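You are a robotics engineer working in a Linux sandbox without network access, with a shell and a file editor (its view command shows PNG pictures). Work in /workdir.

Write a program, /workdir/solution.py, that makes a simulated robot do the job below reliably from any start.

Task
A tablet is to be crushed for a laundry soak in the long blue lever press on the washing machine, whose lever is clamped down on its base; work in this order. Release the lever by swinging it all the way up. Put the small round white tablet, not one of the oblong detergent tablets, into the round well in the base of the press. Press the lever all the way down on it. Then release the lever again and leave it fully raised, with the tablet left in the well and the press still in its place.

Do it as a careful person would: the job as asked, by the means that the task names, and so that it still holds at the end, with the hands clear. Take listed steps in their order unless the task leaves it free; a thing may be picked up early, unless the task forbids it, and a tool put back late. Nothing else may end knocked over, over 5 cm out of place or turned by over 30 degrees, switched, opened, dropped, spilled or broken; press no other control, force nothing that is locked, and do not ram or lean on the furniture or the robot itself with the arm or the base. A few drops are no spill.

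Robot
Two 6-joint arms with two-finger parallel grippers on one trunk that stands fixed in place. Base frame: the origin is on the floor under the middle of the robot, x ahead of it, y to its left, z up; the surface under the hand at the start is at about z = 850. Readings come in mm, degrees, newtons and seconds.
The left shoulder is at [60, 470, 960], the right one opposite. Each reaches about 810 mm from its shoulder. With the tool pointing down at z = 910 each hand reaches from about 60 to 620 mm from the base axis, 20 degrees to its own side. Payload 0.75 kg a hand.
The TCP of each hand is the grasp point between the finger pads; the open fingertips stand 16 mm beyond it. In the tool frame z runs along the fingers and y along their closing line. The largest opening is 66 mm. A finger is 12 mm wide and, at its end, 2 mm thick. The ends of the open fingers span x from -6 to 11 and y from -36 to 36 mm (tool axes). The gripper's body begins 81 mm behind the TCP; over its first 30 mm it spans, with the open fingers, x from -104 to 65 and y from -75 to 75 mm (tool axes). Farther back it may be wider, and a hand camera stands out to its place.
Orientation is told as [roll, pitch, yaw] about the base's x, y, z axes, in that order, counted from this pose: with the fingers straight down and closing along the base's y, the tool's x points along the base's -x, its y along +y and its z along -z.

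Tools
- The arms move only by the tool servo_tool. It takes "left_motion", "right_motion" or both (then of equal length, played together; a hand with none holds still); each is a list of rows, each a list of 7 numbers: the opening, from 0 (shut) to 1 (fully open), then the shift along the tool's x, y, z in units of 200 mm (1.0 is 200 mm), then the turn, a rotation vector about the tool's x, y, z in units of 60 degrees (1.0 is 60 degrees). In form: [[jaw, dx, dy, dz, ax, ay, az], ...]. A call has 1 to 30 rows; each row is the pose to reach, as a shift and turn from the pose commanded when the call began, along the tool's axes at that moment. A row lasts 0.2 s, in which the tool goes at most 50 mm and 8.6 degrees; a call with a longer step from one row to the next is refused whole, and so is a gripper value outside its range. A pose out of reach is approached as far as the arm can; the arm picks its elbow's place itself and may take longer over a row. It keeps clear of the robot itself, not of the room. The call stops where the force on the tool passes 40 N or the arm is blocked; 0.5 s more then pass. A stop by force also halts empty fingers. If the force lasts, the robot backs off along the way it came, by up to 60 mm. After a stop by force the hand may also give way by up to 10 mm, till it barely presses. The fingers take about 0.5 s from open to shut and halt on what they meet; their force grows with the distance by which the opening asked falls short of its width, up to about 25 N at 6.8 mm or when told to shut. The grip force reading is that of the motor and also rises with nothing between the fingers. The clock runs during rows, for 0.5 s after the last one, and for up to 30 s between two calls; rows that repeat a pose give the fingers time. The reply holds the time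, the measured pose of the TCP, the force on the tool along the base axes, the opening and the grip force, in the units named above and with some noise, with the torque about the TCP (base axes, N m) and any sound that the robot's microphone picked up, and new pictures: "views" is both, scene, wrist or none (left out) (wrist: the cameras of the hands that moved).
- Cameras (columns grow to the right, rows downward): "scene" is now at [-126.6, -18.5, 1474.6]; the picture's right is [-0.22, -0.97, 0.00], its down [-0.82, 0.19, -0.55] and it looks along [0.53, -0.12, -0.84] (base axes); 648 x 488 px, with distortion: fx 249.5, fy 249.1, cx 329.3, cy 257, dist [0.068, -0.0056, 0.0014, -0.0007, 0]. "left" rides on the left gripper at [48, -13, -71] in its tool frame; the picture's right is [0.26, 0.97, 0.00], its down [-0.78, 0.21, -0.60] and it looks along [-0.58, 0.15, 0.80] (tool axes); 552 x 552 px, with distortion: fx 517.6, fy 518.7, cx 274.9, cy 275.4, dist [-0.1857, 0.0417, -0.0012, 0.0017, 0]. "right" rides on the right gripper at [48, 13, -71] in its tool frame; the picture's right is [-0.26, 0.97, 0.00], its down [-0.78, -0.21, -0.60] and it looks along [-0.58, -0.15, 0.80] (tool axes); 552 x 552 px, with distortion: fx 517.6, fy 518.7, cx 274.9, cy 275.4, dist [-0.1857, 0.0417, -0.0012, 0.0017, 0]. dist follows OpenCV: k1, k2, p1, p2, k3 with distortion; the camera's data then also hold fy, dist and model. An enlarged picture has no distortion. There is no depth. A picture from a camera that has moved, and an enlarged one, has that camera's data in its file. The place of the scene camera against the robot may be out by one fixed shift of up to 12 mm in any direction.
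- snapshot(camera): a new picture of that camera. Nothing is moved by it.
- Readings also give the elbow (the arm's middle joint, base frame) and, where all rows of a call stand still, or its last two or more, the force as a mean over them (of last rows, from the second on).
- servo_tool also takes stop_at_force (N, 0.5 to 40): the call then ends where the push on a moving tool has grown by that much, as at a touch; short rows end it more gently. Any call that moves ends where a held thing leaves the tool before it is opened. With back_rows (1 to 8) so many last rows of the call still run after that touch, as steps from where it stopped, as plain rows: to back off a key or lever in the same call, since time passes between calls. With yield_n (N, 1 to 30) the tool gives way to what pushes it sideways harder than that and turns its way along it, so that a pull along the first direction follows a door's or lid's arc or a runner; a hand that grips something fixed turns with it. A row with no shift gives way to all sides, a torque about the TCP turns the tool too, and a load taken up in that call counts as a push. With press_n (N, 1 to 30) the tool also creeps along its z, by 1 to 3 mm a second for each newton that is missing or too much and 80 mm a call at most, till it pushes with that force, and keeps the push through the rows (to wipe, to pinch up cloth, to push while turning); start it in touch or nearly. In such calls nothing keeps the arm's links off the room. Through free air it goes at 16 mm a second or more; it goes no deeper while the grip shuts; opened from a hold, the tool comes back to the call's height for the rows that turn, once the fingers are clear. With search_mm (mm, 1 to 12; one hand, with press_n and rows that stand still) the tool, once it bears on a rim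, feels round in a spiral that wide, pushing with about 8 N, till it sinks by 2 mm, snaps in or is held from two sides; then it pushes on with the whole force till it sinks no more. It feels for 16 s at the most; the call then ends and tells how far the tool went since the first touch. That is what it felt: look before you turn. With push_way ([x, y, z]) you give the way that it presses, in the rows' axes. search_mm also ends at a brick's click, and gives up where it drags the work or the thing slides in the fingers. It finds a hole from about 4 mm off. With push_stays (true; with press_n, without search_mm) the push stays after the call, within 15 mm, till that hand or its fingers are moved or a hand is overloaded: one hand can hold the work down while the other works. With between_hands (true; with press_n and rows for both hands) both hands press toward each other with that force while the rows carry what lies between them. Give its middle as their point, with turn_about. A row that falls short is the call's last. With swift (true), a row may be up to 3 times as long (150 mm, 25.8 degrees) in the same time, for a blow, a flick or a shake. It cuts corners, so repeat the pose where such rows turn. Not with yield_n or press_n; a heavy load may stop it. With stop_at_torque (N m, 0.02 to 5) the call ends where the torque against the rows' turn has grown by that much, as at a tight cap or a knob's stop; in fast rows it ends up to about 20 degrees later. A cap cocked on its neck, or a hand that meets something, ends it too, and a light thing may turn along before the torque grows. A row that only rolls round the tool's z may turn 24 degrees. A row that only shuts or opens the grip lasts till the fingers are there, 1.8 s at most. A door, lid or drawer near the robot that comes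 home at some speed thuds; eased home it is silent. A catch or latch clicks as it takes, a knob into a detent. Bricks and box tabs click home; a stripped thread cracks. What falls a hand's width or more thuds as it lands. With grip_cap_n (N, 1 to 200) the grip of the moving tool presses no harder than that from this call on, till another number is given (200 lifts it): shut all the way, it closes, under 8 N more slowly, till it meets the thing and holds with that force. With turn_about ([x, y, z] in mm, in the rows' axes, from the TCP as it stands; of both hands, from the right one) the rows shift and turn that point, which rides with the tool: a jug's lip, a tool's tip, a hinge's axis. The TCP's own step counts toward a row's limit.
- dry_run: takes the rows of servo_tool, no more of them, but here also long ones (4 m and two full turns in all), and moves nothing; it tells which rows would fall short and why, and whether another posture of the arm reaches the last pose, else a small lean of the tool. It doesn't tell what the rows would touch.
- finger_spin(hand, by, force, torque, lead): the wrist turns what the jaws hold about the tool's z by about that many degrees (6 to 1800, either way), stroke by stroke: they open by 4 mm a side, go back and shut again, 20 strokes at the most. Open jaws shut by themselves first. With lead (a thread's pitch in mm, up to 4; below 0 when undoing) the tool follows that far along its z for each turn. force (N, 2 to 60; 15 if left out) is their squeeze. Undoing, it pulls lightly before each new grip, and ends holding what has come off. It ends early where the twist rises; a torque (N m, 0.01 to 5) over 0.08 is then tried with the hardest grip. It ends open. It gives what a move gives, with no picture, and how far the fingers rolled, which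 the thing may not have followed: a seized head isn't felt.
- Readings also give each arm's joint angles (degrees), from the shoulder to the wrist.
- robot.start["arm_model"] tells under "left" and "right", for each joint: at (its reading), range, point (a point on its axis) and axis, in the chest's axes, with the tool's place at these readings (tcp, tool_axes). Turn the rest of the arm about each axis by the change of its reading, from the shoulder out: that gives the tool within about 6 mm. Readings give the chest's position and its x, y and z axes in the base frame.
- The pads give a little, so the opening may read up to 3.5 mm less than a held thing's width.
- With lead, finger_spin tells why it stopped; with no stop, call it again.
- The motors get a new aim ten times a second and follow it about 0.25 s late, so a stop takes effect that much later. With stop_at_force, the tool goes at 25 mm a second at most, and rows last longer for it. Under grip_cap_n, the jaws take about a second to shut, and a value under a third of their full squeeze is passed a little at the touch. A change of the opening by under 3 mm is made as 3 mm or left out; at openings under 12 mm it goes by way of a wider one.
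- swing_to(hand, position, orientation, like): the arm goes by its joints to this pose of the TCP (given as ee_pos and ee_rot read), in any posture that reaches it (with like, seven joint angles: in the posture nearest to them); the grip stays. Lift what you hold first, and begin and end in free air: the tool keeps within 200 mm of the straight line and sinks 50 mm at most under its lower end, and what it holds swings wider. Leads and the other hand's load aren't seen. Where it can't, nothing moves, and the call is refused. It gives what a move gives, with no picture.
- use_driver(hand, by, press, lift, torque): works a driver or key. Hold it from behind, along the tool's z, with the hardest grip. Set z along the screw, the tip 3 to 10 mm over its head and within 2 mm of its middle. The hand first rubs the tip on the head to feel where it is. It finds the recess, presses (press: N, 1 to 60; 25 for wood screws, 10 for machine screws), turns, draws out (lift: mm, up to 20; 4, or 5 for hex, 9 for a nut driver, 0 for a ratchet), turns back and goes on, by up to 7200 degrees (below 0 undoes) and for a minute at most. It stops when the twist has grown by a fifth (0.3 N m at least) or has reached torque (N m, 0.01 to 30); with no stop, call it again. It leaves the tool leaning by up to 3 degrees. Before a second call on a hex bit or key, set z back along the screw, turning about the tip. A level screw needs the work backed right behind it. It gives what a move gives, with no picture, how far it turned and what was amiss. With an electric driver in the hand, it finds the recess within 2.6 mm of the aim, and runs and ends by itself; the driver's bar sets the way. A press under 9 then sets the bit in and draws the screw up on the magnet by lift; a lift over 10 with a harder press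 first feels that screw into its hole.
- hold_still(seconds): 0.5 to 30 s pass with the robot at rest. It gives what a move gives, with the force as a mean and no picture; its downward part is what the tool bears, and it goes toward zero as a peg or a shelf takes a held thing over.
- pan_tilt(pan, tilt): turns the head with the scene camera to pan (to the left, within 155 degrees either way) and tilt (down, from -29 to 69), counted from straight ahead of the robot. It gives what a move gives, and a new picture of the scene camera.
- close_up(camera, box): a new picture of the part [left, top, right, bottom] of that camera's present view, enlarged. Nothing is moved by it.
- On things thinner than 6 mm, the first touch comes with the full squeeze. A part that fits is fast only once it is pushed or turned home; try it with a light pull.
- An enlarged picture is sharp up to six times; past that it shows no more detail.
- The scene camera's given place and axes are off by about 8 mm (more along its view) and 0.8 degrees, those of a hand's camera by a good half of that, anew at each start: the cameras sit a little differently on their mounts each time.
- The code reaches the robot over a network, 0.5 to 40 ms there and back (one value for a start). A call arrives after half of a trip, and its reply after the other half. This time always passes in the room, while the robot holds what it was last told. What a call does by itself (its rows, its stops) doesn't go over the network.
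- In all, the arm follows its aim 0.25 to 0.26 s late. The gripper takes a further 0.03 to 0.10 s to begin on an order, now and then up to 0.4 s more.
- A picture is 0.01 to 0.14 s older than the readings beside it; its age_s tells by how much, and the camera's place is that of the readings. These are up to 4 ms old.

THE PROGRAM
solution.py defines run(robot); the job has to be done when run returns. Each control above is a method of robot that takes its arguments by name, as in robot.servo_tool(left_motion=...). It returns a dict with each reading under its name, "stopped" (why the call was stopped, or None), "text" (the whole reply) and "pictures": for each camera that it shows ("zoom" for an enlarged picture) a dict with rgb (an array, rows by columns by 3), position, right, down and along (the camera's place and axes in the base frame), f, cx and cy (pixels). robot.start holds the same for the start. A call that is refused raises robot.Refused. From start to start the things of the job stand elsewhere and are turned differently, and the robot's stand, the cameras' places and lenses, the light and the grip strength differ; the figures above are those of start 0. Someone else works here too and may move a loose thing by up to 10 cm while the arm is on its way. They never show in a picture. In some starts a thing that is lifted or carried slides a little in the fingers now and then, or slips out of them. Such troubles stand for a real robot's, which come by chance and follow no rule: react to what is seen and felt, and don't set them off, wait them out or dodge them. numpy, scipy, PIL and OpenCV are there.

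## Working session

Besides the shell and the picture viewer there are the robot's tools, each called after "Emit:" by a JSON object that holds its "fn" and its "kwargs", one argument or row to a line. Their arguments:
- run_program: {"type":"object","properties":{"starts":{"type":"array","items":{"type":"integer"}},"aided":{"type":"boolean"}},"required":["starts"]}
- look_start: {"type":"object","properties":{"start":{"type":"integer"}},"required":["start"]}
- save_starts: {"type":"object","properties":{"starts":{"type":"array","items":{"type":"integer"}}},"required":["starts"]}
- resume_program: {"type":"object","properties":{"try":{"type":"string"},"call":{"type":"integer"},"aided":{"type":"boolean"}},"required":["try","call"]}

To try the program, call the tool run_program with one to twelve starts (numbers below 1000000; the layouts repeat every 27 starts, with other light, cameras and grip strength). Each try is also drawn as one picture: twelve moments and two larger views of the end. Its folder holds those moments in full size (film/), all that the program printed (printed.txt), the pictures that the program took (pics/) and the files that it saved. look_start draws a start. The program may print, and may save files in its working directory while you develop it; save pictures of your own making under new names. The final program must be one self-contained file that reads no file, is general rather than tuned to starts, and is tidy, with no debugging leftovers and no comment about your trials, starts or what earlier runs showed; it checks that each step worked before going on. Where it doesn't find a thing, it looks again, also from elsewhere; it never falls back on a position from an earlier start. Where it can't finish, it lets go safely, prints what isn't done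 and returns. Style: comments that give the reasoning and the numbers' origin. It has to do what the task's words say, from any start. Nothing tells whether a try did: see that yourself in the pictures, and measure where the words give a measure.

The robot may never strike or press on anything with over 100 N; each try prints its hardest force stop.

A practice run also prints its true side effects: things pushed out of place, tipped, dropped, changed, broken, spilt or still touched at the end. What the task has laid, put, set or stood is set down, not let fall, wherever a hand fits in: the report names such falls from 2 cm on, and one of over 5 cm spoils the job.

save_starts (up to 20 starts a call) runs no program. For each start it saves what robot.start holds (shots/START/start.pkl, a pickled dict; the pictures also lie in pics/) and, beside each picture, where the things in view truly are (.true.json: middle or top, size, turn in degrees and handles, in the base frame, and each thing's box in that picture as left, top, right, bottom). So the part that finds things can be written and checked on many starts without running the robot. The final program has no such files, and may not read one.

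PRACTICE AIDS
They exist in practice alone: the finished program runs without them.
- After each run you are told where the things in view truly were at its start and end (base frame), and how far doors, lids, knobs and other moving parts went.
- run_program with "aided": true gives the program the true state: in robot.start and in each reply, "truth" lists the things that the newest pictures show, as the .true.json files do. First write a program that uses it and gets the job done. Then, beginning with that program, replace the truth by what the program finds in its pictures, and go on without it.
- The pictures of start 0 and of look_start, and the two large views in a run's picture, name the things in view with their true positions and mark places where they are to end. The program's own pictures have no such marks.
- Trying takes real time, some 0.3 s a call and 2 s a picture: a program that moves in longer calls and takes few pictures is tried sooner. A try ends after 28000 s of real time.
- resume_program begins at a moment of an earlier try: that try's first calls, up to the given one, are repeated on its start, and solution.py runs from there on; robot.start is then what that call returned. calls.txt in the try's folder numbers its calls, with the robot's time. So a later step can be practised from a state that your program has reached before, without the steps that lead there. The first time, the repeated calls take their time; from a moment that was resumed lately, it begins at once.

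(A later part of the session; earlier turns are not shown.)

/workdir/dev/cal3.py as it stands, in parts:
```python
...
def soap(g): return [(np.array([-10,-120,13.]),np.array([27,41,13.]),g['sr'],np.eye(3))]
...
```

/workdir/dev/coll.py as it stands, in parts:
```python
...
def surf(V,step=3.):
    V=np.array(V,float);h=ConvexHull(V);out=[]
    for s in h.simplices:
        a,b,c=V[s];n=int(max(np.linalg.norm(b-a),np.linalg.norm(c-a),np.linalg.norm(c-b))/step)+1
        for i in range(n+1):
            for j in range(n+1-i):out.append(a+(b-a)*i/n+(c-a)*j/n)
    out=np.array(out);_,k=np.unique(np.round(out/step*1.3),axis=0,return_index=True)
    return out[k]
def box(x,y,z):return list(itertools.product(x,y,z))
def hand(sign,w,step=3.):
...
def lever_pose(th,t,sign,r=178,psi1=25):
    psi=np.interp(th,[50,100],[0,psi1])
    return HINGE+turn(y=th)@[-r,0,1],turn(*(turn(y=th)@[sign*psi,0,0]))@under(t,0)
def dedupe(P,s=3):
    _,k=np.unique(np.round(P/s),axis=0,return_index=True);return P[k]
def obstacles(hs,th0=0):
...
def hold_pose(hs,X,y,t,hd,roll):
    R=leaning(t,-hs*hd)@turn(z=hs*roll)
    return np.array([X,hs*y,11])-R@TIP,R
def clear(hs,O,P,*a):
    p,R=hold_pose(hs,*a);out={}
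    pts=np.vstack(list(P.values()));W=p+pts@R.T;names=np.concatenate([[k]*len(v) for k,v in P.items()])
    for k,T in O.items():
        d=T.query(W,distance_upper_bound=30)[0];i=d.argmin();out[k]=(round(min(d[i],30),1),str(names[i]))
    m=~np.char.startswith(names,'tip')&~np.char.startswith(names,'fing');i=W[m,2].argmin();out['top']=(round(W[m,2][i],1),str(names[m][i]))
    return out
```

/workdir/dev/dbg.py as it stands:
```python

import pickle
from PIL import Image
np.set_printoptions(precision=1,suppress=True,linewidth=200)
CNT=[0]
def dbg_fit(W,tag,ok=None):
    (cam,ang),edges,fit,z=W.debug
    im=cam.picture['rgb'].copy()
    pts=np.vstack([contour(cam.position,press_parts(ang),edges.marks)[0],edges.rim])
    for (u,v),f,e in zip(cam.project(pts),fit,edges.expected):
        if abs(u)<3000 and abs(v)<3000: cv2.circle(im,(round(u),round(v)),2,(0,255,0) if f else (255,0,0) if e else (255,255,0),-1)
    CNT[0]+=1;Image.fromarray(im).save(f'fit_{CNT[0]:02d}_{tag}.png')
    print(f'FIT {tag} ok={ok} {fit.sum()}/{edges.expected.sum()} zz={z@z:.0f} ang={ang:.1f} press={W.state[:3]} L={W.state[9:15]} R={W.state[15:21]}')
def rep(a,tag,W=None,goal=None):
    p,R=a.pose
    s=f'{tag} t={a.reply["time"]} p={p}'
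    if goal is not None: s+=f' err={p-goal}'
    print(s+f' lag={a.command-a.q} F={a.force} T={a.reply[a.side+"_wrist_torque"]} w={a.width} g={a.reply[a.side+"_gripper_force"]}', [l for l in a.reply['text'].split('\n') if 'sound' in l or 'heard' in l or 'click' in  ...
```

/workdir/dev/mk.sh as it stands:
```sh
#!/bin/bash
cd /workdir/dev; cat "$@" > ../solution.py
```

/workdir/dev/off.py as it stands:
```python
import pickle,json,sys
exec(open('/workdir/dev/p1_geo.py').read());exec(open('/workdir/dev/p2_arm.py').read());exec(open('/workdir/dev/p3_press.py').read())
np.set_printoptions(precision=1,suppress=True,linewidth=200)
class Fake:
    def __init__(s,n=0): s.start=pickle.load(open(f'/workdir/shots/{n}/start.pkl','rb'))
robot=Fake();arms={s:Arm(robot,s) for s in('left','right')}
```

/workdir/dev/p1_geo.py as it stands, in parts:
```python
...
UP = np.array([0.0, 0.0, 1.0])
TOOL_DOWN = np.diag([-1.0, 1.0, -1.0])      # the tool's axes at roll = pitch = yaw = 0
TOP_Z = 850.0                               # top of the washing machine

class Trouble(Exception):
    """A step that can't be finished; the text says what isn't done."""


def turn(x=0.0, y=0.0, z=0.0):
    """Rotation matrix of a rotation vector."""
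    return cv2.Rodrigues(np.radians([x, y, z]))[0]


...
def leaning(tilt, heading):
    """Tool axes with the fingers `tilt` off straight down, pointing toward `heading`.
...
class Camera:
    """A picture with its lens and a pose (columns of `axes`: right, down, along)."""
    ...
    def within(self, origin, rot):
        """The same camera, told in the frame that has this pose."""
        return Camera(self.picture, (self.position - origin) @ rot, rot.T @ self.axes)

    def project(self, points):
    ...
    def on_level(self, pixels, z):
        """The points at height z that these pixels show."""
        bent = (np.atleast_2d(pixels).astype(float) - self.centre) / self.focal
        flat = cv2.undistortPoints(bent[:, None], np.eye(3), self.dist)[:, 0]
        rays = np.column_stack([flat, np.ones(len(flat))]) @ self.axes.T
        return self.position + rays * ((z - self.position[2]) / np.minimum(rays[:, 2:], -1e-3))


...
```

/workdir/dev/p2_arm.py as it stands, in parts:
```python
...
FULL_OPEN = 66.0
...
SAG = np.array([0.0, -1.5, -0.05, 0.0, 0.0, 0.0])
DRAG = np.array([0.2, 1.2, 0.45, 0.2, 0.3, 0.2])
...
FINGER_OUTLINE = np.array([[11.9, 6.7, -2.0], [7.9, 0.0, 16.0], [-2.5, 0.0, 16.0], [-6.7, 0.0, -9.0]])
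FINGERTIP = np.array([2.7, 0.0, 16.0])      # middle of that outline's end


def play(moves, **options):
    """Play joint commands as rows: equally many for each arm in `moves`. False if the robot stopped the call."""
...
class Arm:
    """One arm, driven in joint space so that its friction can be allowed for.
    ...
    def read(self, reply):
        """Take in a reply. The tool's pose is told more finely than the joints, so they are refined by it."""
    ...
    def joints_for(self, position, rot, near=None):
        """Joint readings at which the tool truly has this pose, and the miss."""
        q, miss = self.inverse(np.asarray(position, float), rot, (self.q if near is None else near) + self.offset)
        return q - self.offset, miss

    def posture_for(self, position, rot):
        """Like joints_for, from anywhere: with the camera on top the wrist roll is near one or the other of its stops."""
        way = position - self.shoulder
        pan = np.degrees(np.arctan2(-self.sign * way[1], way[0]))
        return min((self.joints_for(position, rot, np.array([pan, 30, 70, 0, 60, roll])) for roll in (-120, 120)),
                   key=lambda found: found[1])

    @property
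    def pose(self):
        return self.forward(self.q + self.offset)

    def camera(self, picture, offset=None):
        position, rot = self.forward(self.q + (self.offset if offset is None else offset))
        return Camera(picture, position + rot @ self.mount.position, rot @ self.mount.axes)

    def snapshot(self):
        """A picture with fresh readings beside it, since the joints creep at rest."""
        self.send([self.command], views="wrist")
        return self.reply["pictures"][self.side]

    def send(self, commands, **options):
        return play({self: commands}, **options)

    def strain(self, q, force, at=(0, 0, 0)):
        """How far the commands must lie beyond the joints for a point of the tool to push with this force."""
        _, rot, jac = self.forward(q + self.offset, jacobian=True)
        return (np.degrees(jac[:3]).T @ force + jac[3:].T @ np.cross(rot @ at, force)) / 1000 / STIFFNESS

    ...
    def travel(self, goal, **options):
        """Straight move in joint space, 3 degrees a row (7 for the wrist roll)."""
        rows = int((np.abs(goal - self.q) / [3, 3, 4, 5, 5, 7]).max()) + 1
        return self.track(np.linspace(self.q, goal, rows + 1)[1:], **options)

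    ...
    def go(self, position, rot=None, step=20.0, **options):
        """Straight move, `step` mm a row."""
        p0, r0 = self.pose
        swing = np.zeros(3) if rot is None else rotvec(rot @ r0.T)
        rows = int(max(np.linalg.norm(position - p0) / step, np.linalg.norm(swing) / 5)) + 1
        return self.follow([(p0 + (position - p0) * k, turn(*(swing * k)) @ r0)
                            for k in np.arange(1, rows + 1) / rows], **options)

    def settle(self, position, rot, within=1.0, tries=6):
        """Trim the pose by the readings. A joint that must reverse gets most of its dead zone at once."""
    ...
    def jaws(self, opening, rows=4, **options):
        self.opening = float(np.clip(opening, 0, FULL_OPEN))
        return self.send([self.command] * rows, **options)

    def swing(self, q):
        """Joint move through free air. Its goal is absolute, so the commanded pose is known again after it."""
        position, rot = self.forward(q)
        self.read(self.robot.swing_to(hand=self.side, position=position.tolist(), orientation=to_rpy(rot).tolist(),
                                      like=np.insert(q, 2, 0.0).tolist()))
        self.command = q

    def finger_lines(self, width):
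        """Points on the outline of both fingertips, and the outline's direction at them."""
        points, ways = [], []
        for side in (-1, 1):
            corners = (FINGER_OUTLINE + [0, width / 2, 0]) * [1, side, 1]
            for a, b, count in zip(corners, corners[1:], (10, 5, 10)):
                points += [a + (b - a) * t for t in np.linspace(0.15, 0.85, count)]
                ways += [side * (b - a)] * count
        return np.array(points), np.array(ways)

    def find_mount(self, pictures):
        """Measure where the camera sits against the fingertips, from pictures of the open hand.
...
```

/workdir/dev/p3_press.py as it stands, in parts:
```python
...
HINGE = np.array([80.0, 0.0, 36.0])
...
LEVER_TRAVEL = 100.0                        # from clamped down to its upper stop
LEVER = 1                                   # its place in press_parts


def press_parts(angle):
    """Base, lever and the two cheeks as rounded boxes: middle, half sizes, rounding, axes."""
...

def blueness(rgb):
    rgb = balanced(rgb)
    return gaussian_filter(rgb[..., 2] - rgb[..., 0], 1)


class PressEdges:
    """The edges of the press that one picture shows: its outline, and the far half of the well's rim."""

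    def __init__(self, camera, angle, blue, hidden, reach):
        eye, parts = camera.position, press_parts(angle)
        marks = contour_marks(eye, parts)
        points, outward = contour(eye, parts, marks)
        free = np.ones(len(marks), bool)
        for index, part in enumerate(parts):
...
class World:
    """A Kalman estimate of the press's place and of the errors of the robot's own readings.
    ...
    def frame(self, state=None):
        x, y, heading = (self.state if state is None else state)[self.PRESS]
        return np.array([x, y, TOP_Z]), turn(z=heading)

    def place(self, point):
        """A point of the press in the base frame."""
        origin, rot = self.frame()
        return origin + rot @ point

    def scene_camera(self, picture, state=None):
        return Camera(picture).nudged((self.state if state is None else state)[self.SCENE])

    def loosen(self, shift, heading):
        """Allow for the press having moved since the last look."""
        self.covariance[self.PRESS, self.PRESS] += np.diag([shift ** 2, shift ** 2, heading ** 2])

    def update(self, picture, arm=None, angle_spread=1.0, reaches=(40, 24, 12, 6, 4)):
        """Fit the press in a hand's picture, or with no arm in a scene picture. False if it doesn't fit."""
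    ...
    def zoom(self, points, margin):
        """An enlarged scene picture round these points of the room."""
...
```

```bash
cd /workdir/dev; cat > an14.py <<'E'
exec(open('/workdir/dev/coll.py').read())
from multiprocessing import Pool
def obst(hs,th0,th1):
    O=obstacles(hs,96);
    L=surf(box((-190,10),(-15,15),(-4,6)))
    O['lever']=cKDTree(dedupe(np.vstack([HINGE+L@turn(y=th).T for th in np.arange(th0,th1+1,2)])))
    H=np.vstack(list(hand(-hs,30,4).values()));S=[]
    for th in np.linspace(th0,th1,int((th1-th0)/4)+2):
        for t in(58,70,82):
            p,R=lever_pose(th,t,-hs);S.append(p+H@R.T)
    S=np.vstack(S);O['lhand']=cKDTree(dedupe(S[S[:,1]*hs>-20]))
    return O
LAY=[(383,0),(400,-50),(490,-50),(490,3),(401,50),(490,56)]
def reach(hs,*a):
    h=arms['left' if hs>0 else 'right'];p,R=hold_pose(hs,*a);worst=99;el=999;lim=99
    for c in LAY:
        q,m=min((h.joints_for(p+[c[0],c[1],850],R,np.array([40,30,70,30*hs,60,j6])) for j6 in(-90,0,90)),key=lambda r:r[1])
        if m>1:return -1,0
        el=min(el,q[2]);lim=min(lim,(q-h.limits[0]).min(),(h.limits[1]-q).min())
    return round(lim),round(el)
def job(args):
    name,hs,rng,Xs,ys,hds,rolls=args
    P=hand(hs,0,5);O=obst(hs,*rng);res=[]
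    for X in Xs:
      for y in ys:
        for t in(36,40):
          for hd in hds:
            for roll in rolls:
                c=clear(hs,O,P,X,y,t,hd,roll);c['cheek']=(c['cheek'][0]+(10 if c['cheek'][1][:3] in('tip','fin') else 0),c['cheek'][1])
                res.append((min(v[0] for v in c.values()),X,y,t,hd,roll,c))
    res.sort(key=lambda r:-r[0]);out=f'{name} {hs} {rng}\n'
    for X in Xs:
      for y in ys:
        k=0
        for r in [r for r in res if r[1]==X and r[2]==y][:8]:
            rr=reach(hs,*r[1:6])
            if rr[0]>3:
                out+=f'   {r[1:6]} {rr} '+' '.join(f'{k}:{v[0]}/{v[1]}' for k,v in r[6].items() if v[0]<22)+'\n';k+=1
            if k==2:break
    return out
J=[('A',1,(0,24),(-72,-65),(20,),(95,100,105,110,115),(50,60,70,80,90)),
('B',1,(20,64),(-65,-58),(27,),(90,95,100,105,110),(30,40,50,60)),
('C',1,(60,100),(-88,),(14,20),(80,90,100,110),(20,30,40,50,70)),
('C',-1,(60,100),(-88,-80),(14,20),(60,70,80,90,100,110),(0,30,50,70,90,-30,-50,-70)),
('far',1,(0,100),(52,85),(31,),(60,75,90,105,120),(-90,-70,-50,-30,30,50,70,90)),
('far',-1,(0,100),(52,85),(31,),(60,75,90,105,120),(-90,-70,-50,-30,30,50,70,90))]
for o in Pool(6).map(job,J):print(o)
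E
nproc; time OMP_NUM_THREADS=1 python3 an14.py 2>&1 | sed 's/np.float64//g'
```

```text
2
A 1 (0, 24)
   (-72, 20, 40, 115, 60) (15, 53) lever:11.1/tip-1 lhand:11.1/tip-1
   (-72, 20, 40, 110, 70) (18, 59) lever:11.5/fing-1 lhand:10.9/tip-1
   (-65, 20, 40, 105, 70) (19, 61) lever:11.9/tip-1 lhand:15.6/tip-1
   (-65, 20, 40, 100, 70) (21, 66) lever:11.5/tip-1 lhand:12.1/cam

B 1 (20, 64)
   (-65, 27, 40, 105, 30) (20, 64) lever:12.8/rail lhand:10.2/cam top:21.6/brk
   (-65, 27, 40, 105, 40) (20, 64) lever:10.2/rail lhand:10.6/cam
   (-58, 27, 40, 105, 30) (19, 62) lever:12.8/rail lhand:12.2/cam top:21.6/brk
   (-58, 27, 40, 100, 50) (21, 66) lever:11.7/rail lhand:12.7/cam

C 1 (60, 100)
   (-88, 14, 40, 100, 40) (24, 71) lhand:17.3/rail
   (-88, 14, 40, 90, 40) (28, 78) lhand:16.9/cam
   (-88, 20, 40, 90, 40) (29, 80) lhand:21.3/rail
   (-88, 20, 40, 80, 40) (31, 84) lhand:19.0/cam

C -1 (60, 100)
   (-88, 14, 40, 80, -30) (17, 82) top:21.6/brk
   (-88, 14, 40, 70, -30) (5, 85) lhand:19.9/wrist top:21.6/brk
   (-88, 20, 40, 70, -30) (15, 87) top:21.6/brk
   (-88, 20, 40, 80, -30) (19, 84) top:21.6/brk
   (-80, 14, 40, 80, -30) (29, 80) lhand:18.9/rail top:21.6/brk
   (-80, 14, 36, 110, -30) (17, 57) lhand:18.4/rail soap:14.7/rail
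   (-80, 20, 40, 80, -30) (20, 82) top:21.6/brk
   (-80, 20, 40, 80, 0) (30, 82) lhand:18.7/cam top:18.3/brk

far 1 (0, 100)
   (52, 31, 40, 75, 30) (13, 49) lever:15.8/cam cheek:16.2/tip1 top:21.6/brk
   (52, 31, 40, 75, 50) (12, 49) lever:15.3/cam cup:17.8/brk cheek:16.2/tip1
   (85, 31, 40, 60, 30) (10, 45) lever:11.0/cam cheek:11.1/tip1 top:21.6/brk

far -1 (0, 100)

real	0m8.880s
user	0m15.795s
sys	0m0.454s
```

```bash
cd /workdir/dev; python3 - <<'E'
import json,glob
for n in range(27):
    d=json.load(open(glob.glob(f'/workdir/shots/{n}/pics/*scene*.true.json')[0]))
    d=d if isinstance(d,list) else d.get('things',d)
    c=[t for t in d if t['name']=='pill crusher' and 'centre' in t]
    print(n,c[0]['centre'][:2] if c else None,end='; ')
E
python3 - <<'E'
s=open('an14.py').read()
s=s[:s.index('J=[')].replace("LAY=[(383,0),(400,-50),(490,-50),(490,3),(401,50),(490,56)]","LAY=[(383,15),(490,15),(401,56),(470,56)]").replace("[:8]","[:60]").replace("k==2","k==6").replace("for j6 in(-90,0,90)","for j6 in(-120,-60,0,60,120)")
s+='''J=[('far',-1,(56,100),(52,85),(31,),(60,75,90,105,120),(-90,-70,-50,-30,0,30,50,70,90)),('far',-1,(0,100),(52,),(29,),(60,75,90,105,120),(-90,-70,-50,-30,0,30,50,70,90))]
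for o in Pool(2).map(job,J):print(o)
'''
open('an15.py','w').write(s)
E
time OMP_NUM_THREADS=1 python3 an15.py 2>&1 | sed 's/np.float64//g'
```

```text
0 [399.0, 0.0]; 1 [440.0, -5.0]; 2 [440.0, 25.0]; 3 [440.0, 39.0]; 4 [391.0, 0.0]; 5 [440.0, 56.0]; 6 [440.0, -8.0]; 7 [440.0, 33.0]; 8 [490.0, 3.0]; 9 [456.0, 0.0]; 10 [440.0, -26.0]; 11 [385.0, 0.0]; 12 [474.0, 0.0]; 13 [451.0, 0.0]; 14 [440.0, -25.0]; 15 [440.0, 43.0]; 16 [475.0, -50.0]; 17 [400.0, -50.0]; 18 [458.0, 50.0]; 19 [454.0, 0.0]; 20 [409.0, 0.0]; 21 [401.0, 50.0]; 22 [440.0, -14.0]; 23 [462.0, 50.0]; 24 [383.0, 0.0]; 25 [440.0, 53.0]; 26 [440.0, 53.0]; far -1 (56, 100)
   (52, 31, 40, 90, 70) (7, 39) lever:17.1/rail soap:16.6/rail cheek:16.4/tip1
   (52, 31, 40, 90, 0) (8, 41) lever:21.6/cam soap:17.8/fing-1 cheek:16.3/tip1 top:18.3/brk
   (52, 31, 40, 90, -50) (6, 42) lever:20.1/rail soap:15.0/brk cheek:15.0/tip1
   (52, 31, 36, 75, 0) (14, 50) lever:14.6/cam soap:14.8/fing-1 cheek:15.6/tip1
   (52, 31, 40, 90, -30) (9, 42) soap:15.0/brk cheek:14.6/tip1 top:21.6/brk
   (52, 31, 36, 90, -30) (6, 35) lever:21.2/cam soap:21.5/brk cheek:14.5/tip1
   (85, 31, 40, 75, 90) (7, 38) lever:13.5/rail soap:14.1/rail cheek:12.9/tip1
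   (85, 31, 40, 75, 70) (7, 39) lever:16.2/tip1 soap:16.4/rail cheek:11.9/tip1
   (85, 31, 40, 75, 0) (8, 41) lever:15.4/tip-1 soap:12.0/brk cheek:11.7/tip-1 top:18.3/brk
   (85, 31, 36, 75, 0) (5, 32) lever:14.5/cam soap:17.0/brk cheek:11.5/tip-1
   (85, 31, 40, 75, 50) (8, 40) lever:15.3/cam soap:15.7/rail cheek:11.5/tip1
   (85, 31, 40, 75, 30) (8, 40) lever:15.2/tip1 soap:12.3/rail cheek:11.3/tip1 top:21.6/brk

far -1 (0, 100)
   (52, 29, 40, 90, 0) (8, 40) lever:17.7/tip1 soap:17.7/fing-1 cheek:15.3/tip1 top:18.3/brk
   (52, 29, 40, 90, 70) (7, 38) lever:15.1/rail soap:16.6/rail cheek:14.7/tip1
   (52, 29, 40, 90, 50) (7, 39) lever:17.3/tip1 soap:14.2/rail cheek:15.2/tip1
   (52, 29, 36, 90, -30) (6, 34) lever:15.8/tip-1 soap:20.3/brk cheek:13.7/tip1
   (52, 29, 40, 90, -30) (8, 41) lever:16.9/tip-1 soap:13.7/brk cheek:13.7/tip1 top:21.6/brk
   (52, 29, 40, 90, -50) (6, 41) lever:17.3/tip-1 soap:13.7/brk cheek:13.5/tip1

real	0m4.468s
user	0m7.008s
sys	0m0.171s
```

```bash
cd /workdir/dev; cp p4_lever.py p4_old.py; python3 - <<'E'
s=open('p3_press.py').read()
s=s.replace('''class PressEdges:''','''def silhouette(camera, angle, shape):
    """Mask of the press, for a camera given in the frame of the press."""
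    mask = np.zeros(shape, np.uint8)
    for middle, half, _, axes in press_parts(angle):
        corners = camera.project(middle + (CUBE * half) @ axes.T)
        cv2.fillConvexPoly(mask, cv2.convexHull(np.clip(corners, -3000, 3000).astype(np.int32)), 1)
    return mask


def rough_press(camera, heading_near):
    """The x, y, heading and lever angle whose silhouette best covers one patch of strong blue, or None."""
    strong = (blueness(camera.picture["rgb"]) > 45).astype(np.uint8)
    best, best_overlap = None, 0.6
    for outline in cv2.findContours(strong, cv2.RETR_EXTERNAL, cv2.CHAIN_APPROX_SIMPLE)[0]:
        if cv2.contourArea(outline) < 1500:
            continue
        patch = cv2.drawContours(np.zeros_like(strong), [outline], 0, 1, -1)
        target = camera.on_level(centroid(patch), TOP_Z)[0]
        for heading in heading_near + np.arange(-24, 25, 8):
            origin = target
            for angle in np.arange(0, LEVER_TRAVEL + 1, 10):
                for _ in range(3):                          # slide the model till the two centroids meet
                    model = silhouette(camera.within(origin, turn(z=heading)), angle, patch.shape)
                    origin = origin + target - camera.on_level(centroid(model), TOP_Z)[0]
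                overlap = (model & patch).sum() / (model | patch).sum()
                if overlap > best_overlap:
                    best, best_overlap = (*origin[:2], heading, angle), overlap
    return best


class PressEdges:''')
s=s.replace('''LEVER = 1                                   # its place in press_parts
''','''LEVER = 1                                   # its place in press_parts
CUBE = np.array([[x, y, z] for x in (-1, 1) for y in (-1, 1) for z in (-1, 1)])
''')
s=s.replace('''def blueness(rgb):''','''def centroid(mask):
    moments = cv2.moments(mask, binaryImage=True)
    return np.array([moments["m10"], moments["m01"]]) / max(moments["m00"], 1)


def blueness(rgb):''')
open('p3_press.py','w').write(s)
E
cat > t_rough.py <<'E'
exec(open('/workdir/dev/off.py').read())
import glob,time
from PIL import Image
for f in sorted(glob.glob('/workdir/runs/0[12]*/pics/*zoom.json'))[-14:]:
    d=json.load(open(f));d['rgb']=np.array(Image.open(f[:-4]+'png').convert('RGB'))
    t=time.time();r=rough_press(Camera(d),0);print(f[14:],d['rgb'].shape,r and np.array(r),round(time.time()-t,2))
E
python3 t_rough.py
```

```text
017_start0/pics/007_zoom.json (488, 648, 3) [403.1   3.1   0.   40. ] 0.4
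017_start0/pics/117_zoom.json (488, 648, 3) None 0.72
017_start1/pics/007_zoom.json (488, 648, 3) [ 758.3 -190.6    0.    90. ] 0.54
017_start1/pics/136_zoom.json (488, 648, 3) None 0.68
017_start2/pics/007_zoom.json (488, 648, 3) [431.3  20.4   0.   30. ] 0.37
018_start1/pics/007_zoom.json (488, 648, 3) [ 758.3 -190.6    0.    90. ] 0.55
018_start1/pics/074_zoom.json (488, 648, 3) None 0.54
019_start1/pics/006_zoom.json (488, 648, 3) [ 759.1 -192.2    0.    20. ] 0.55
019_start1/pics/092_zoom.json (488, 648, 3) [458.1 -13.2   8.   20. ] 0.86
020_start1/pics/006_zoom.json (488, 648, 3) [ 757.7 -192.8    0.    20. ] 0.53
021_start1/pics/006_zoom.json (488, 648, 3) [ 759.6 -192.1    0.    30. ] 0.52
021_start1/pics/107_zoom.json (488, 648, 3) None 0.37
022_start1/pics/006_zoom.json (488, 648, 3) [ 758.9 -192.4    0.    20. ] 0.54
022_start1/pics/252_zoom.json (488, 648, 3) None 0.53
```

```bash
cd /workdir/dev; cat > t_rough2.py <<'E'
exec(open('/workdir/dev/off.py').read())
from PIL import Image
ims=[]
for f in ['019_start1/pics/006_zoom','019_start1/pics/092_zoom','017_start0/pics/117_zoom','017_start2/pics/007_zoom']:
    rgb=np.array(Image.open('/workdir/runs/'+f+'.png').convert('RGB'))
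    b=blueness(rgb)
    ims.append(np.vstack([rgb,np.dstack([np.clip(b*2,0,255),(b>45)*255,np.clip(b*2,0,255)]).astype(np.uint8)]))
Image.fromarray(np.hstack(ims)).resize((1600,600)).save('/tmp/m.png')
E
python3 t_rough2.py
```

```text
(no output)
```

View /tmp/m.png

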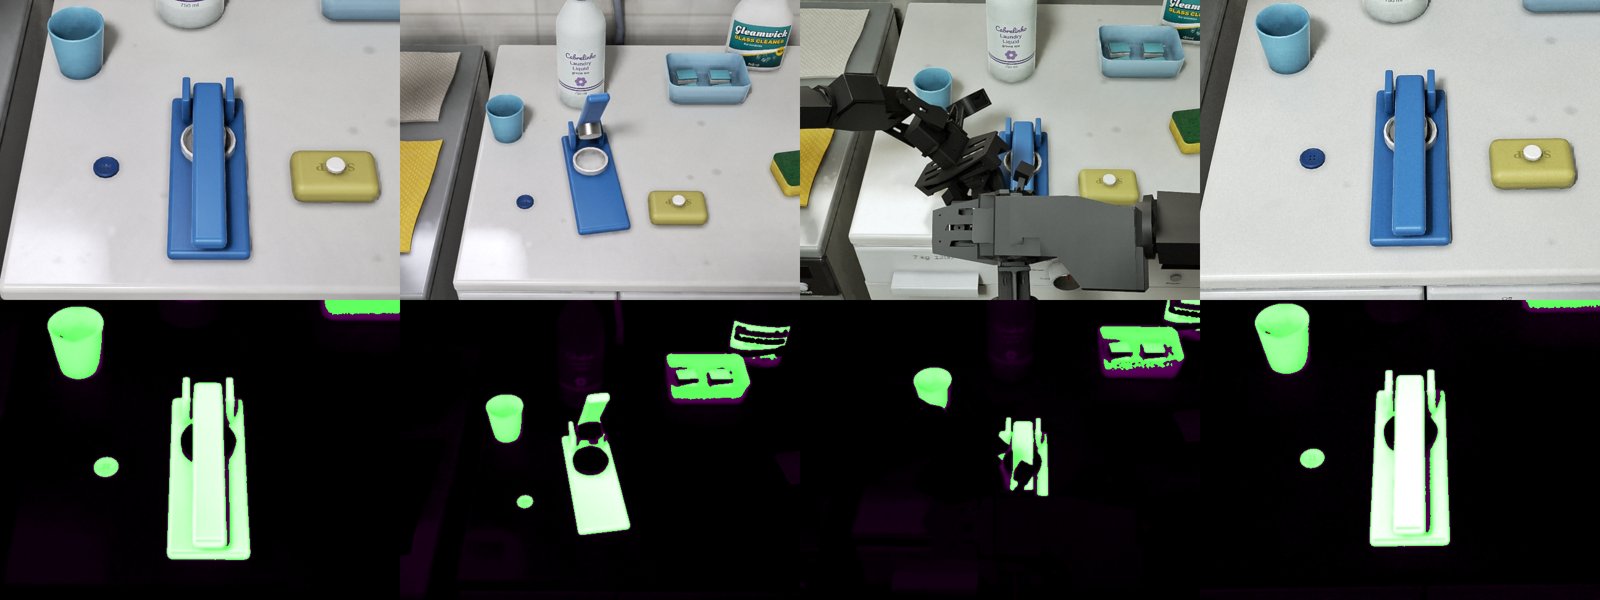

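```bash
cd /workdir/dev; python3 - <<'E'
s=open('p3_press.py').read()
a=s.index('def rough_press');b=s.index('class PressEdges')
s=s[:a]+'''def rough_press(camera, angle):
    """The x, y and heading at which the press's silhouette best covers the strong blue of a picture, or None."""
    strong = (blueness(camera.picture["rgb"]) > 45).astype(np.float32)
    best, best_score = None, 0.55           # the steel parts cost it up to 0.3; other blue things score under 0.4
    for heading in range(-40, 41, 8):
        origin = camera.on_level(np.array(strong.shape[::-1]) * [0.5, 0.6], TOP_Z)[0]
        for _ in range(3):                  # drawn anew at each better place, for the perspective
            model = silhouette(camera.within(origin, turn(z=heading)), angle, strong.shape).astype(np.float32)
            halo = cv2.dilate(model, np.ones((21, 21), np.uint8))
            u, v, width, height = cv2.boundingRect(halo.astype(np.uint8))
            if width == 0:
                break
            match = cv2.matchTemplate(strong, (2 * model - halo)[v:v + height, u:u + width], cv2.TM_CCORR)
            _, score, _, corner = cv2.minMaxLoc(match)
            origin = camera.on_level(camera.project(origin) + np.subtract(corner, (u, v)), TOP_Z)[0]
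        else:
            score /= max(model.sum(), 3000)                 # a sliver at the picture's edge doesn't count
            if score > best_score:
                best, best_score = [*origin[:2], heading], score
    rough_press.score = best_score
    return best


'''+s[b:]
a=s.index('def centroid');b=s.index('def blueness')
s=s[:a]+s[b:]
open('p3_press.py','w').write(s)
E
cat > t_rough.py <<'E'
exec(open('/workdir/dev/off.py').read())
import glob,time
from PIL import Image
for f in sorted(glob.glob('/workdir/runs/0[12]*/pics/*zoom.json'))[-14:]:
    d=json.load(open(f));d['rgb']=np.array(Image.open(f[:-4]+'png').convert('RGB'))
    t=time.time();r=rough_press(Camera(d),55 if '092' in f else 0);print(f[14:],r and np.array(r),round(rough_press.score,2),round(time.time()-t,2))
E
python3 t_rough.py
```

```text
017_start0/pics/007_zoom.json [406.2   0.8   0. ] 0.84 0.23
017_start0/pics/117_zoom.json None 0.55 0.15
017_start1/pics/007_zoom.json [424.3 -12.7   0. ] 0.83 0.23
017_start1/pics/136_zoom.json None 0.55 0.16
017_start2/pics/007_zoom.json [435.3  19.2   0. ] 0.84 0.22
018_start1/pics/007_zoom.json [424.3 -12.7   0. ] 0.83 0.24
018_start1/pics/074_zoom.json None 0.55 0.16
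019_start1/pics/006_zoom.json [424. -13.   0.] 0.83 0.24
019_start1/pics/092_zoom.json [470.  -12.9   8. ] 0.67 0.2
020_start1/pics/006_zoom.json [424.  -12.7   0. ] 0.83 0.24
021_start1/pics/006_zoom.json [424.1 -12.8   0. ] 0.82 0.24
021_start1/pics/107_zoom.json None 0.55 0.14
022_start1/pics/006_zoom.json [424. -13.   0.] 0.83 0.24
022_start1/pics/252_zoom.json None 0.55 0.14
```

```bash
cd /workdir/dev; python3 - <<'E'
s=open('p3_press.py').read()
s=s.replace("None, 0.55 ","None, 0.5  ").replace("    rough_press.score = best_score\n","")
s=s.rstrip('\n')+'''

    def survey(self, angle_spread=2.0):
        """Find the press in the scene camera, with both hands out of the way; from other head poses if need be."""
        wide = [[x, y, TOP_Z + z] for x in (250, 680) for y in (-200, 200) for z in (0, 150)]
        for pan, tilt in ((0, 45), (0, 45), (20, 35), (-20, 55)):
            self.overview = self.robot.pan_tilt(pan=pan, tilt=tilt)["pictures"]["scene"]
            found = rough_press(self.scene_camera(self.zoom(wide, 0)), self.angle)
            if found is None:
                continue
            if np.linalg.norm(found[:2] - self.state[:2]) > 15 or abs(found[2] - self.state[2]) > 8:
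                self.state[self.PRESS] = found
                self.loosen(20, 6)
            self.loosen(8, 3)
            parts = press_parts(self.angle)
            corners = [self.place(middle + axes @ (corner * half)) for middle, half, _, axes in parts for corner in CUBE]
            if self.update(self.zoom(corners, 14), angle_spread=angle_spread):
                return
            angle_spread = 15.0
        raise Trouble("the press isn't to be seen")
'''
open('p3_press.py','w').write(s)
s=open('p2_arm.py').read()
s=s.replace('''FINGERTIP = np.array([2.7, 0.0, 16.0])      # middle of that outline's end
''','''HEEL = np.array([-2.5, 0.0, 16.0])          # its corner away from the camera: lowest when the hand leans
# High up and off to its own side, an arm hides nothing from the scene camera.
PARK = np.array([25.0, -10.0, 85.0, 0.0, 75.0, 40.0])
''')
s=s.replace('''class Trouble''','''class Trouble''')
a=s.index('    def posture_for');b=s.index('    @property')
s=s[:a]+'''    def posture_for(self, position, rot):
        """Joint readings for a pose far from the present one; the wrist roll may lie anywhere between its stops."""
        way = position - self.shoulder
        pan = np.degrees(np.arctan2(-self.sign * way[1], way[0]))
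        q, miss = min((self.joints_for(position, rot, np.array([pan, 30, 70, 0, 60, roll]))
                       for roll in (-120, -40, 40, 120)), key=lambda found: found[1] + 0.01 * abs(found[0][3]))
        if miss > 6:
            raise Trouble(f"the {self.side} hand can't reach {np.round(position)}")
        return q

'''+s[b:]
s=s.replace('''    def finger_lines''','''    def park(self):
        self.opening = FULL_OPEN
        self.travel(PARK)
        self.swing(PARK)

    def finger_lines''')
open('p2_arm.py','w').write(s)
E
cat > p4_lever.py <<'E'


# ------------------------------------------------------------------ the lever
# The press weighs 4 N and stands loose, and its hinge is stiff. So one hand
# pinches the lever's end from the sides while the other pins the base down.

GRIP_RADIUS = 178.0                         # the pads lie 12 mm short of the lever's end
BASE_TOP = 12.0
# The lever is worked in strokes during which the hand also pitches between
# these tilts, its pads turning on the lever. Shoulder and elbow then move the
# way in which their friction doesn't add to the force reading, which would
# otherwise reach the robot's 40 N stop.
STROKE, TILTS = 13.5, np.array([58.0, 80.0])
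# Stages of a swing: the angle at which each ends, and where the other hand
# pins the base (x, distance from the middle line, tilt, heading, roll). A hold
# lies as far from the edge that the press would tip over as leaves 10 mm
# between the hands. Leaning 40 degrees the finger bears with its rubber pad;
# past 45 its bare back touches and slides. Only the left hand has room to
# hold under a low lever, because of the soap.
RAISING = [(22, {"left": (-65, 20, 40, 105, 70)}),
           (62, {"left": (-58, 27, 40, 102, 40)}),
           (LEVER_TRAVEL, {"left": (-88, 18, 40, 95, 40), "right": (-88, 18, 40, 80, -30)})]
LOWERING = [(62, {"left": (52, 29, 40, 75, 40), "right": (52, 29, 40, 85, 70)}),
            (0, {"left": (52, 29, 40, 75, 40)})]


class Slip(Exception):
    """Something didn't go as planned; letting go, looking again and starting over may mend it."""


def check(condition, complaint):
    if not condition:
        raise Slip(complaint)


class LeverWork:
    """One spell of work on the lever, from taking hold to letting go, with each hand keeping its role."""

    def __init__(self, world, goal, force):
        self.world, self.goal, self.force = world, goal, force
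        self.way = 1 if goal > 0 else -1
        _, side, _ = self.stage()
        self.holder = world.arms[side]
        self.hand = world.arms["right" if side == "left" else "left"]
        self.held = None                    # the holder's joints and fingertip when it took hold
        self.exits = {}                     # each hand's way back, as a list of poses

    def stage(self):
        """End angle, holding hand and hold of the stage that the lever is in."""
        stages = RAISING if self.way > 0 else LOWERING
        end, holds = next((s for s in stages if self.way * (s[0] - self.world.angle) > 4), stages[-1])
        # With the press left of the middle, the raised lever is out of the right hand's reach.
        side = "right" if "right" in holds and self.world.state[1] > 15 else "left"
        return end, side, holds[side]

    def hold_pose(self, hold, back=0.0, up=0.0):
        x, y, tilt, heading, roll = hold
        sign = self.holder.sign
        rot = self.world.frame()[1] @ leaning(tilt, -sign * heading) @ turn(z=sign * roll)
        return self.world.place([x, sign * y, BASE_TOP + up]) - rot @ (HEEL + [0, 0, back]), rot

    def lever_axes(self, angle, tilt):
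        """Tool axes for the lever: camera underneath, and high up twisted toward its own shoulder for reach."""
        twist = self.hand.sign * np.interp(angle, [50, 100], [0, 25])
        return self.world.frame()[1] @ turn(y=angle) @ turn(x=twist) @ turn(y=-angle - tilt) @ TOOL_DOWN

    def lever_pose(self, back=0.0):
        angle = self.world.angle
        rot = self.lever_axes(angle, self.tilts(angle)[0])
        return self.world.place(HINGE + turn(y=angle) @ [-GRIP_RADIUS, 0, 0]) - back * rot[:, 2], rot

    def tilts(self, lowest):
        """First and last tilt of a stroke; steeper near the bottom, to keep the camera off the machine."""
        return (TILTS - np.clip(8 - lowest, 0, 8))[::self.way]

    def look(self, arm, angle_spread=1.0):
        check(self.world.update(arm.snapshot(), arm, angle_spread), "the press isn't where it was")

    def take(self):
        """Bring both hands in. Each looks twice on its way, the second time from close by."""
        world, hand, holder, hold = self.world, self.hand, self.holder, self.stage()[2]
        above = world.place([-130, 20 * hand.sign, 190]), world.frame()[1] @ turn(y=-5) @ TOOL_DOWN
        self.exits[hand] = [above]          # 60 mm clear of the lever at any angle
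        check(hand.travel(hand.posture_for(*above)), "the way to the lever is blocked")
        world.loosen(3, 1)
        self.look(hand, angle_spread=4)
        check(hand.go(*self.lever_pose(back=50)), "the way to the lever is blocked")
        hand.settle(*self.lever_pose(back=50), within=2)
        self.look(hand)

        position, rot = self.hold_pose(hold, back=90)
        beside = position + [0, 70 * holder.sign, 60], rot
        self.exits[holder] = [beside]
        check(holder.travel(holder.posture_for(*beside)), "the way to the base is blocked")
        for back in (90, 40):
            check(holder.go(*self.hold_pose(hold, back)), "the way to the base is blocked")
            self.look(holder)
        self.pin(hold)

        hand.opening = 46                   # 8 mm either side of the lever
        check(hand.go(*self.lever_pose(), step=10), "the fingers met the lever")
        hand.settle(*self.lever_pose(), within=1.5)
        hand.jaws(0)
        self.check_grip()

    def pin(self, hold):
        """Set the shut fingertips on the base and press lightly."""
        holder = self.holder
        holder.opening = 0
        check(holder.go(*self.hold_pose(hold, up=6), step=10), "the way to the base is blocked")
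        holder.settle(*self.hold_pose(hold, up=6), within=1.5)
        check(holder.go(*self.hold_pose(hold, up=-2), step=4), "the base was met too early")
        holder.send([holder.q + SAG + holder.strain(holder.q, -14 * UP, HEEL)] * 2)
        self.hold, self.held = hold, (holder.q, self.fingertip())
        rep(holder, 'pin', goal=self.hold_pose(hold)[0])
        check(abs(self.fingertip()[2] - TOP_Z - BASE_TOP) < 6, "the fingertip isn't on the base")

    def unpin(self):
        """Ease off and lift the fingertip. As far as it has gone since it took hold, the press has gone too."""
        holder = self.holder
        holder.send([holder.q + SAG] * 2)
        self.world.state[:2] += (self.fingertip() - self.held[1])[:2]
        self.held = None
        holder.go(holder.pose[0] + 8 * UP)

    def fingertip(self):
        position, rot = self.holder.pose
        return position + rot @ HEEL

    def hinge(self):
        return self.world.place(HINGE) + (self.fingertip() - self.held[1]) * [1, 1, 0]

    def grip(self):
        """Where the pads are about the hinge: angle, radius, and distance from the lever's plane."""
        x, y, z = (self.hand.pose[0] - self.hinge()) @ self.world.frame()[1]
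        return np.degrees(np.arctan2(z, -x)), np.hypot(x, z), y

    def check_grip(self):
        _, radius, aside = self.grip()
        check(25 < self.hand.width < 35, "the lever isn't between the fingers")
        check(abs(radius - GRIP_RADIUS) < 9 and abs(aside) < 12, "the press or the grip has slid")

    def stroke(self, aim):
        """One call: pitch back unloaded, take up the force, move the lever to `aim`, ease off.

        The wrist never rests under load, since at rest the joints' friction
        can show in the force reading in any direction.
        """
        world, hand, holder, way = self.world, self.hand, self.holder, self.way
        centre, (first, radius, aside), rot = self.hinge(), self.grip(), world.frame()[1]
        start, end = self.tilts(min(first, aim))
        now = np.degrees(np.arccos(-(turn(y=first) @ turn(x=-hand.sign * np.interp(first, [50, 100], [0, 25]))
                                     @ turn(y=-first) @ rot.T @ hand.pose[1])[2, 2]))
        # Rows: 5 to pitch back, 3 to load, 8 to move, 3 to unload, and one to come to rest.
        rows, knots = np.arange(1, 21), [0, 5, 8, 16, 19]
        angles = np.interp(rows, knots, [first, first, first, aim, aim])
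        tilts = np.interp(rows, knots, [now, start, start + 2.5 * way, end - 2.5 * way, end])
        loads = np.interp(rows, knots, [0, 0, 1, 1, 0])
        q, lag, commands, holds = hand.q, hand.command - hand.q - SAG, [], []
        for angle, tilt, load in zip(angles, tilts, loads):
            swung = rot @ turn(y=np.clip(angle, 0, LEVER_TRAVEL))
            # A high lever that is pulled down tips the press most; leaning on the hinge offsets that.
            push = self.force * (way * swung[:, 2] + (way < 0) * np.interp(angle, [50, 80], [0, 0.35]) * swung[:, 0])
            spoke = rot @ turn(y=angle) @ [-radius, 0.5 * aside, 0]
            ahead, miss = hand.joints_for(centre + spoke, self.lever_axes(angle, tilt), q)
            check(miss < 8, "the lever is out of reach")
            lag, q = np.clip(lag + 10 * (ahead - q), -DRAG, DRAG), ahead
            commands.append(q + SAG + lag + hand.strain(q, load * push))
            # The hold balances the moment about the edge of the base, less the press's own 0.4 N m.
            tipping = way * np.cross(spoke @ rot + HINGE - [way * 100, 0, 0], push @ rot)[1] - 400
            down = np.clip(tipping / (100 - way * self.hold[0]) + 2, 18, 29)
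            pressing = -down * UP - 0.65 * load * push * [1, 1, 0]      # the machine's top takes the rest
            holds.append(self.held[0] + SAG + holder.strain(self.held[0], pressing, HEEL))
        undisturbed = play({hand: commands, holder: holds})
        world.angle = self.grip()[0]
        print(f'f={self.force:.1f} down={down:.0f} aim={aim:.1f} at={np.round(self.grip(),1)} {hand.force} w={hand.width} | H {self.fingertip()-self.held[1]} {holder.force}')
        check(undisturbed, "a stroke was stopped")
        self.check_grip()
        # The arm gives 1.2 N for each degree that the lever stays behind.
        behind = way * (np.clip(aim, 0, LEVER_TRAVEL) - world.angle)
        self.force = np.clip(self.force + 1.1 * behind, 3, 34)

    def work(self):
        """Stroke until the lever is at its stop (True) or the hands have to change roles (False)."""
        for _ in range(16):
            end, side, hold = self.stage()
            if side != self.holder.side:
                return False
            if hold != self.hold:
                self.unpin()
                self.pin(hold)
            left = self.way * (end - self.world.angle)
            last = end == self.goal and left < STROKE
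            # The last stroke aims 4 degrees past the stop, to be sure of meeting it.
            self.stroke(end + 4 * self.way if last else self.world.angle + self.way * left / np.ceil(left / STROKE))
            if last and self.way * (self.goal - self.world.angle) < 2.5:
                return True
        raise Slip("the lever hardly moves")

    def let_go(self):
        """Back out the way the hands came, the lever's hand first while the base is still held."""
        hand, holder = self.hand, self.holder
        if hand in self.exits:
            hand.jaws(50)
            hand.go(hand.pose[0] - 55 * hand.pose[1][:, 2])
        if self.held:
            self.unpin()
        if holder in self.exits:
            holder.go(holder.pose[0] - 60 * holder.pose[1][:, 2])
            holder.go(self.exits[holder][0][0])
            holder.park()
        if hand in self.exits:
            hand.go(*self.exits[hand][0])
            hand.park()


def swing_lever(world, goal, force):
    """Swing the lever to one of its stops and see that it is there. Returns the force that it took."""
    for _ in range(7):
        job = LeverWork(world, goal, force)
        try:
            job.take()
            at_stop = job.work()
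        except Slip as slip:
            print(f"lever: {slip}; looking again")
            at_stop = False
        finally:
            job.let_go()
        force = job.force
        world.survey()
        if at_stop and abs(world.angle - goal) < 4:
            return force
    raise Trouble(f"the lever stands at {world.angle:.0f} degrees instead of {goal:.0f}")
E
cat >> dbg.py <<'E'
_upd=World.update
def _update(self,picture,arm=None,*a,**k):
    ok=_upd(self,picture,arm,*a,**k);dbg_fit(self,arm.side if arm else 'scene',ok)
    return ok
World.update=_update
E
cat > e17.py <<'E'
def run(robot):
    arms={s:Arm(robot,s) for s in('left','right')};W=World(robot,arms)
    for s,a in arms.items():
        a.swing(PARK);print(a.find_mount([robot.start['pictures'][s],a.snapshot()]))
    W.survey()
    import sys
    global range
    f=14
    for goal in(100,0):
        job=LeverWork(W,goal,f)
        try:
            job.take();print(job.work())
        except Slip as e: print('SLIP',e);job.let_go();W.survey();return
        job.let_go();W.survey();f=job.force
E
sed -i '/import sys/d;/global range/d' e17.py
./mk.sh p1_geo.py p2_arm.py p3_press.py p4_lever.py dbg.py e17.py
```

```text
(no output)
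```

Emit:
{"fn": "run_program", "kwargs": {
  "starts": [1],
  "aided": true
}}

```text
start 1: the program ran to its end; ended at 97 s after 58 calls; force stops 1, the hardest at 40 N; side effects: none; picture: runs/023_start1/film.png
truly, at the start (base frame, mm): crusher lever middle [437.0, -5.0, 885.0], turned to 0.0 degrees (shut -100.0, open 0.0); tablet middle [430.0, -125.0, 879.0], turned 90.0 degrees; pill crusher top [470.0, -5.0, 863.0], turned -90.0 degrees; gall soap bar middle [430.0, -125.0, 863.0], turned 90.0 degrees; button middle [450.0, 95.0, 852.0], turned 90.0 degrees; pill crusher middle [440.0, -5.0, 872.0], turned -90.0 degrees; washing machine program dial middle [299.0, -115.0, 776.0], turned to -0.0 degrees (shut 0.0, open 315.0); washing machine soap drawer middle [390.0, 66.0, 770.0], slid to 0.0 (shut 0.0, open 200.0); dosing cup middle [600.0, 135.0, 880.0], turned 90.0 degrees; tumble dryer start button middle [287.0, 255.0, 760.0], slid to -0.0 (shut 0.0, open 2.0); washing machine power button middle [307.0, -270.0, 760.0], slid to -0.0 (shut 0.0, open 2.0); sponge middle [500.0, -330.0, 866.0]; bottle cap middle [700.0, 15.0, 1063.0], turned -90.0 degrees; cleaning cloth middle [468.0, 352.0, 853.0], its own corners [[579.0, 238.0, 854.0], [584.0, 455.0, 853.0], [364.0, 462.0, 854.0], [359.0, 244.0, 853.0]], 100% lying open
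truly, at the end (base frame, mm): crusher lever middle [476.0, 4.0, 960.0], turned to -63.9 degrees (shut -100.0, open 0.0); tablet middle [430.0, -125.0, 879.0], turned 90.0 degrees; pill crusher top [463.0, 3.0, 863.0], turned -86.0 degrees; sponge middle [500.0, -330.0, 866.0]; cleaning cloth middle [468.0, 352.0, 853.0], its own corners [[579.0, 238.0, 854.0], [584.0, 455.0, 853.0], [364.0, 462.0, 854.0], [359.0, 244.0, 853.0]], 100% lying open; gall soap bar middle [430.0, -125.0, 863.0], turned 90.0 degrees; button middle [450.0, 95.0, 852.0], turned 90.0 degrees; dosing cup middle [600.0, 135.0, 880.0], turned 90.0 degrees; spray bottle trigger middle [807.0, -268.0, 1075.0], turned to -0.0 degrees (shut 0.0, open 20.0); bottle cap middle [700.0, 15.0, 1063.0], turned -90.0 degrees; detergent tablet middle [699.0, -235.0, 861.0], turned 102.0 degrees; washing machine power button middle [307.0, -270.0, 760.0], slid to -0.0 (shut 0.0, open 2.0); washing machine start button middle [307.0, -375.0, 760.0], slid to -0.0 (shut 0.0, open 2.0); tumble dryer start button middle [287.0, 255.0, 760.0], slid to -0.0 (shut 0.0, open 2.0); tumble dryer power button middle [287.0, 360.0, 760.0], slid to -0.0 (shut 0.0, open 2.0); pill crusher middle [433.0, 1.0, 872.0], turned -86.0 degrees
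truly, parts that move: crusher lever turns from -100 (shut) to 0 (open) degrees: 0 at the start, -64.1 to 0 on the way, -63.9 at the end; washing machine program dial turns from 0 (shut) to 315 (open) degrees: -0 at the start, -0 to -0 on the way, -0 at the end; washing machine soap drawer slides from 0 (shut) to 200 (open) mm: 0 at the start, 0 to 0 on the way, 0 at the end; tumble dryer start button slides from 0 (shut) to 2 (open) mm: -0 at the start, -0 to -0 on the way, -0 at the end; washing machine power button slides from 0 (shut) to 2 (open) mm: -0 at the start, -0 to -0 on the way, -0 at the end; tumble dryer power button slides from 0 (shut) to 2 (open) mm: -0 at the start, -0 to -0 on the way, -0 at the end; washing machine start button slides from 0 (shut) to 2 (open) mm: -0 at the start, -0 to -0 on the way, -0 at the end; spray bottle trigger turns from 0 (shut) to 20 (open) degrees: -0 at the start, -0 to -0 on the way, -0 at the end
True
True
FIT scene ok=True 170/171 zz=6 ang=-0.1 press=[438.8 -12.8  -0.3] L=[0. 0. 0. 0. 0. 0.] R=[0. 0. 0. 0. 0. 0.]
FIT right ok=True 159/164 zz=1 ang=-0.7 press=[436.8  -9.5  -0.6] L=[0. 0. 0. 0. 0. 0.] R=[-0.  -0.3 -0.3  1.2  1.4 -1.7]
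FIT right ok=True 172/191 zz=42 ang=0.0 press=[442.9  -0.3   1.1] L=[0. 0. 0. 0. 0. 0.] R=[-0.1  0.1 -0.4  1.1 -0.2 -3.1]
FIT left ok=True 91/99 zz=1 ang=-0.3 press=[442.9  -0.7   1.1] L=[-0.2 -0.2 -0.  -1.2  1.3 -1.1] R=[-0.1  0.1 -0.3  1.1 -0.2 -3.1]
FIT left ok=True 73/92 zz=4 ang=-0.1 press=[441.5   0.4   1.1] L=[-0.5 -0.1 -0.2 -1.1  1.9 -1. ] R=[ 0.1  0.1 -0.3  1.1 -0.2 -3. ]
pin t=28.0 p=[374.4  30.7 875. ] err=[-1.7  1.7  0.2] lag=[ 0.   0.8  0.7 -1.6  0.   0.2] F=[ 6.1 -8.9 14.4] T=[-0.27, -0.15, 0.26] w=0.0 g=24.8 
f=14.0 down=18 aim=11.0 at=[  8.7 179.7   1.2] [2.6 9.  0.1] w=29.1 | H [-3.3  0.1  0.9] [-1.  -4.3 16.8]
f=16.5 down=21 aim=22.0 at=[ 20.3 179.8  -2. ] [-0.1 -1.9  3.6] w=29.1 | H [-3.4  1.3 -0.4] [ 1.3 -3.  21.6]
pin t=48.4 p=[379.4  36.3 875.5] err=[-0.1 -0.1  0.1] lag=[-0.   0.7  1.  -1.3 -0.  -0.1] F=[-3.  -1.3 12. ] T=[-0.39, -0.2, 0.48] w=0.0 g=24.9 
f=18.4 down=25 aim=30.7 at=[ 30.6 179.9  -1.7] [3.  7.7 5.8] w=29.3 | H [-0.5  0.9 -0.3] [-1.7 -2.5 22.8]
f=18.5 down=25 aim=41.1 at=[ 40.5 179.7  -1.3] [4.6 7.1 6.5] w=29.4 | H [-0.9  1.2 -0.3] [ 3.  -5.  23.2]
f=19.1 down=26 aim=51.2 at=[ 50.2 180.2  -0.9] [0.1 2.3 6.3] w=29.6 | H [-0.8  2.  -0.1] [ 8.3 -7.9 27.8]
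f=20.3 down=28 aim=62.0 at=[ 61.6 180.    0.6] [-1.   1.   5.5] w=29.8 | H [-2.4  1.6 -0.3] [-1.  -2.3 28.1]
pin t=74.2 p=[345.9  29.4 875.9] err=[-0.   1.1  0.4] lag=[-0.   0.7  0.8 -1.2  0.3 -0. ] F=[ 8.6 -9.8 11.1] T=[-0.29, 0.16, 0.03] w=0.0 g=25.1 
stopped in row 11 (left hand): the force on the tool passed its limit at 40 N (the readings are from after the stop); the commanded pose is now the measured one
f=20.7 down=24 aim=74.4 at=[ 63.7 180.5   1.6] [ -1.6 -10.9  -3.8] w=29.6 | H [-2.6 -1.1  0.2] [-1.7  1.4  0.5]
SLIP a stroke was stopped
FIT scene ok=True 236/257 zz=4 ang=65.4 press=[434.    5.3   4.8] L=[-0.5 -0.1 -0.2 -1.1  1.9 -1. ] R=[ 0.1  0.1 -0.3  1.1 -0.2 -3. ]
```

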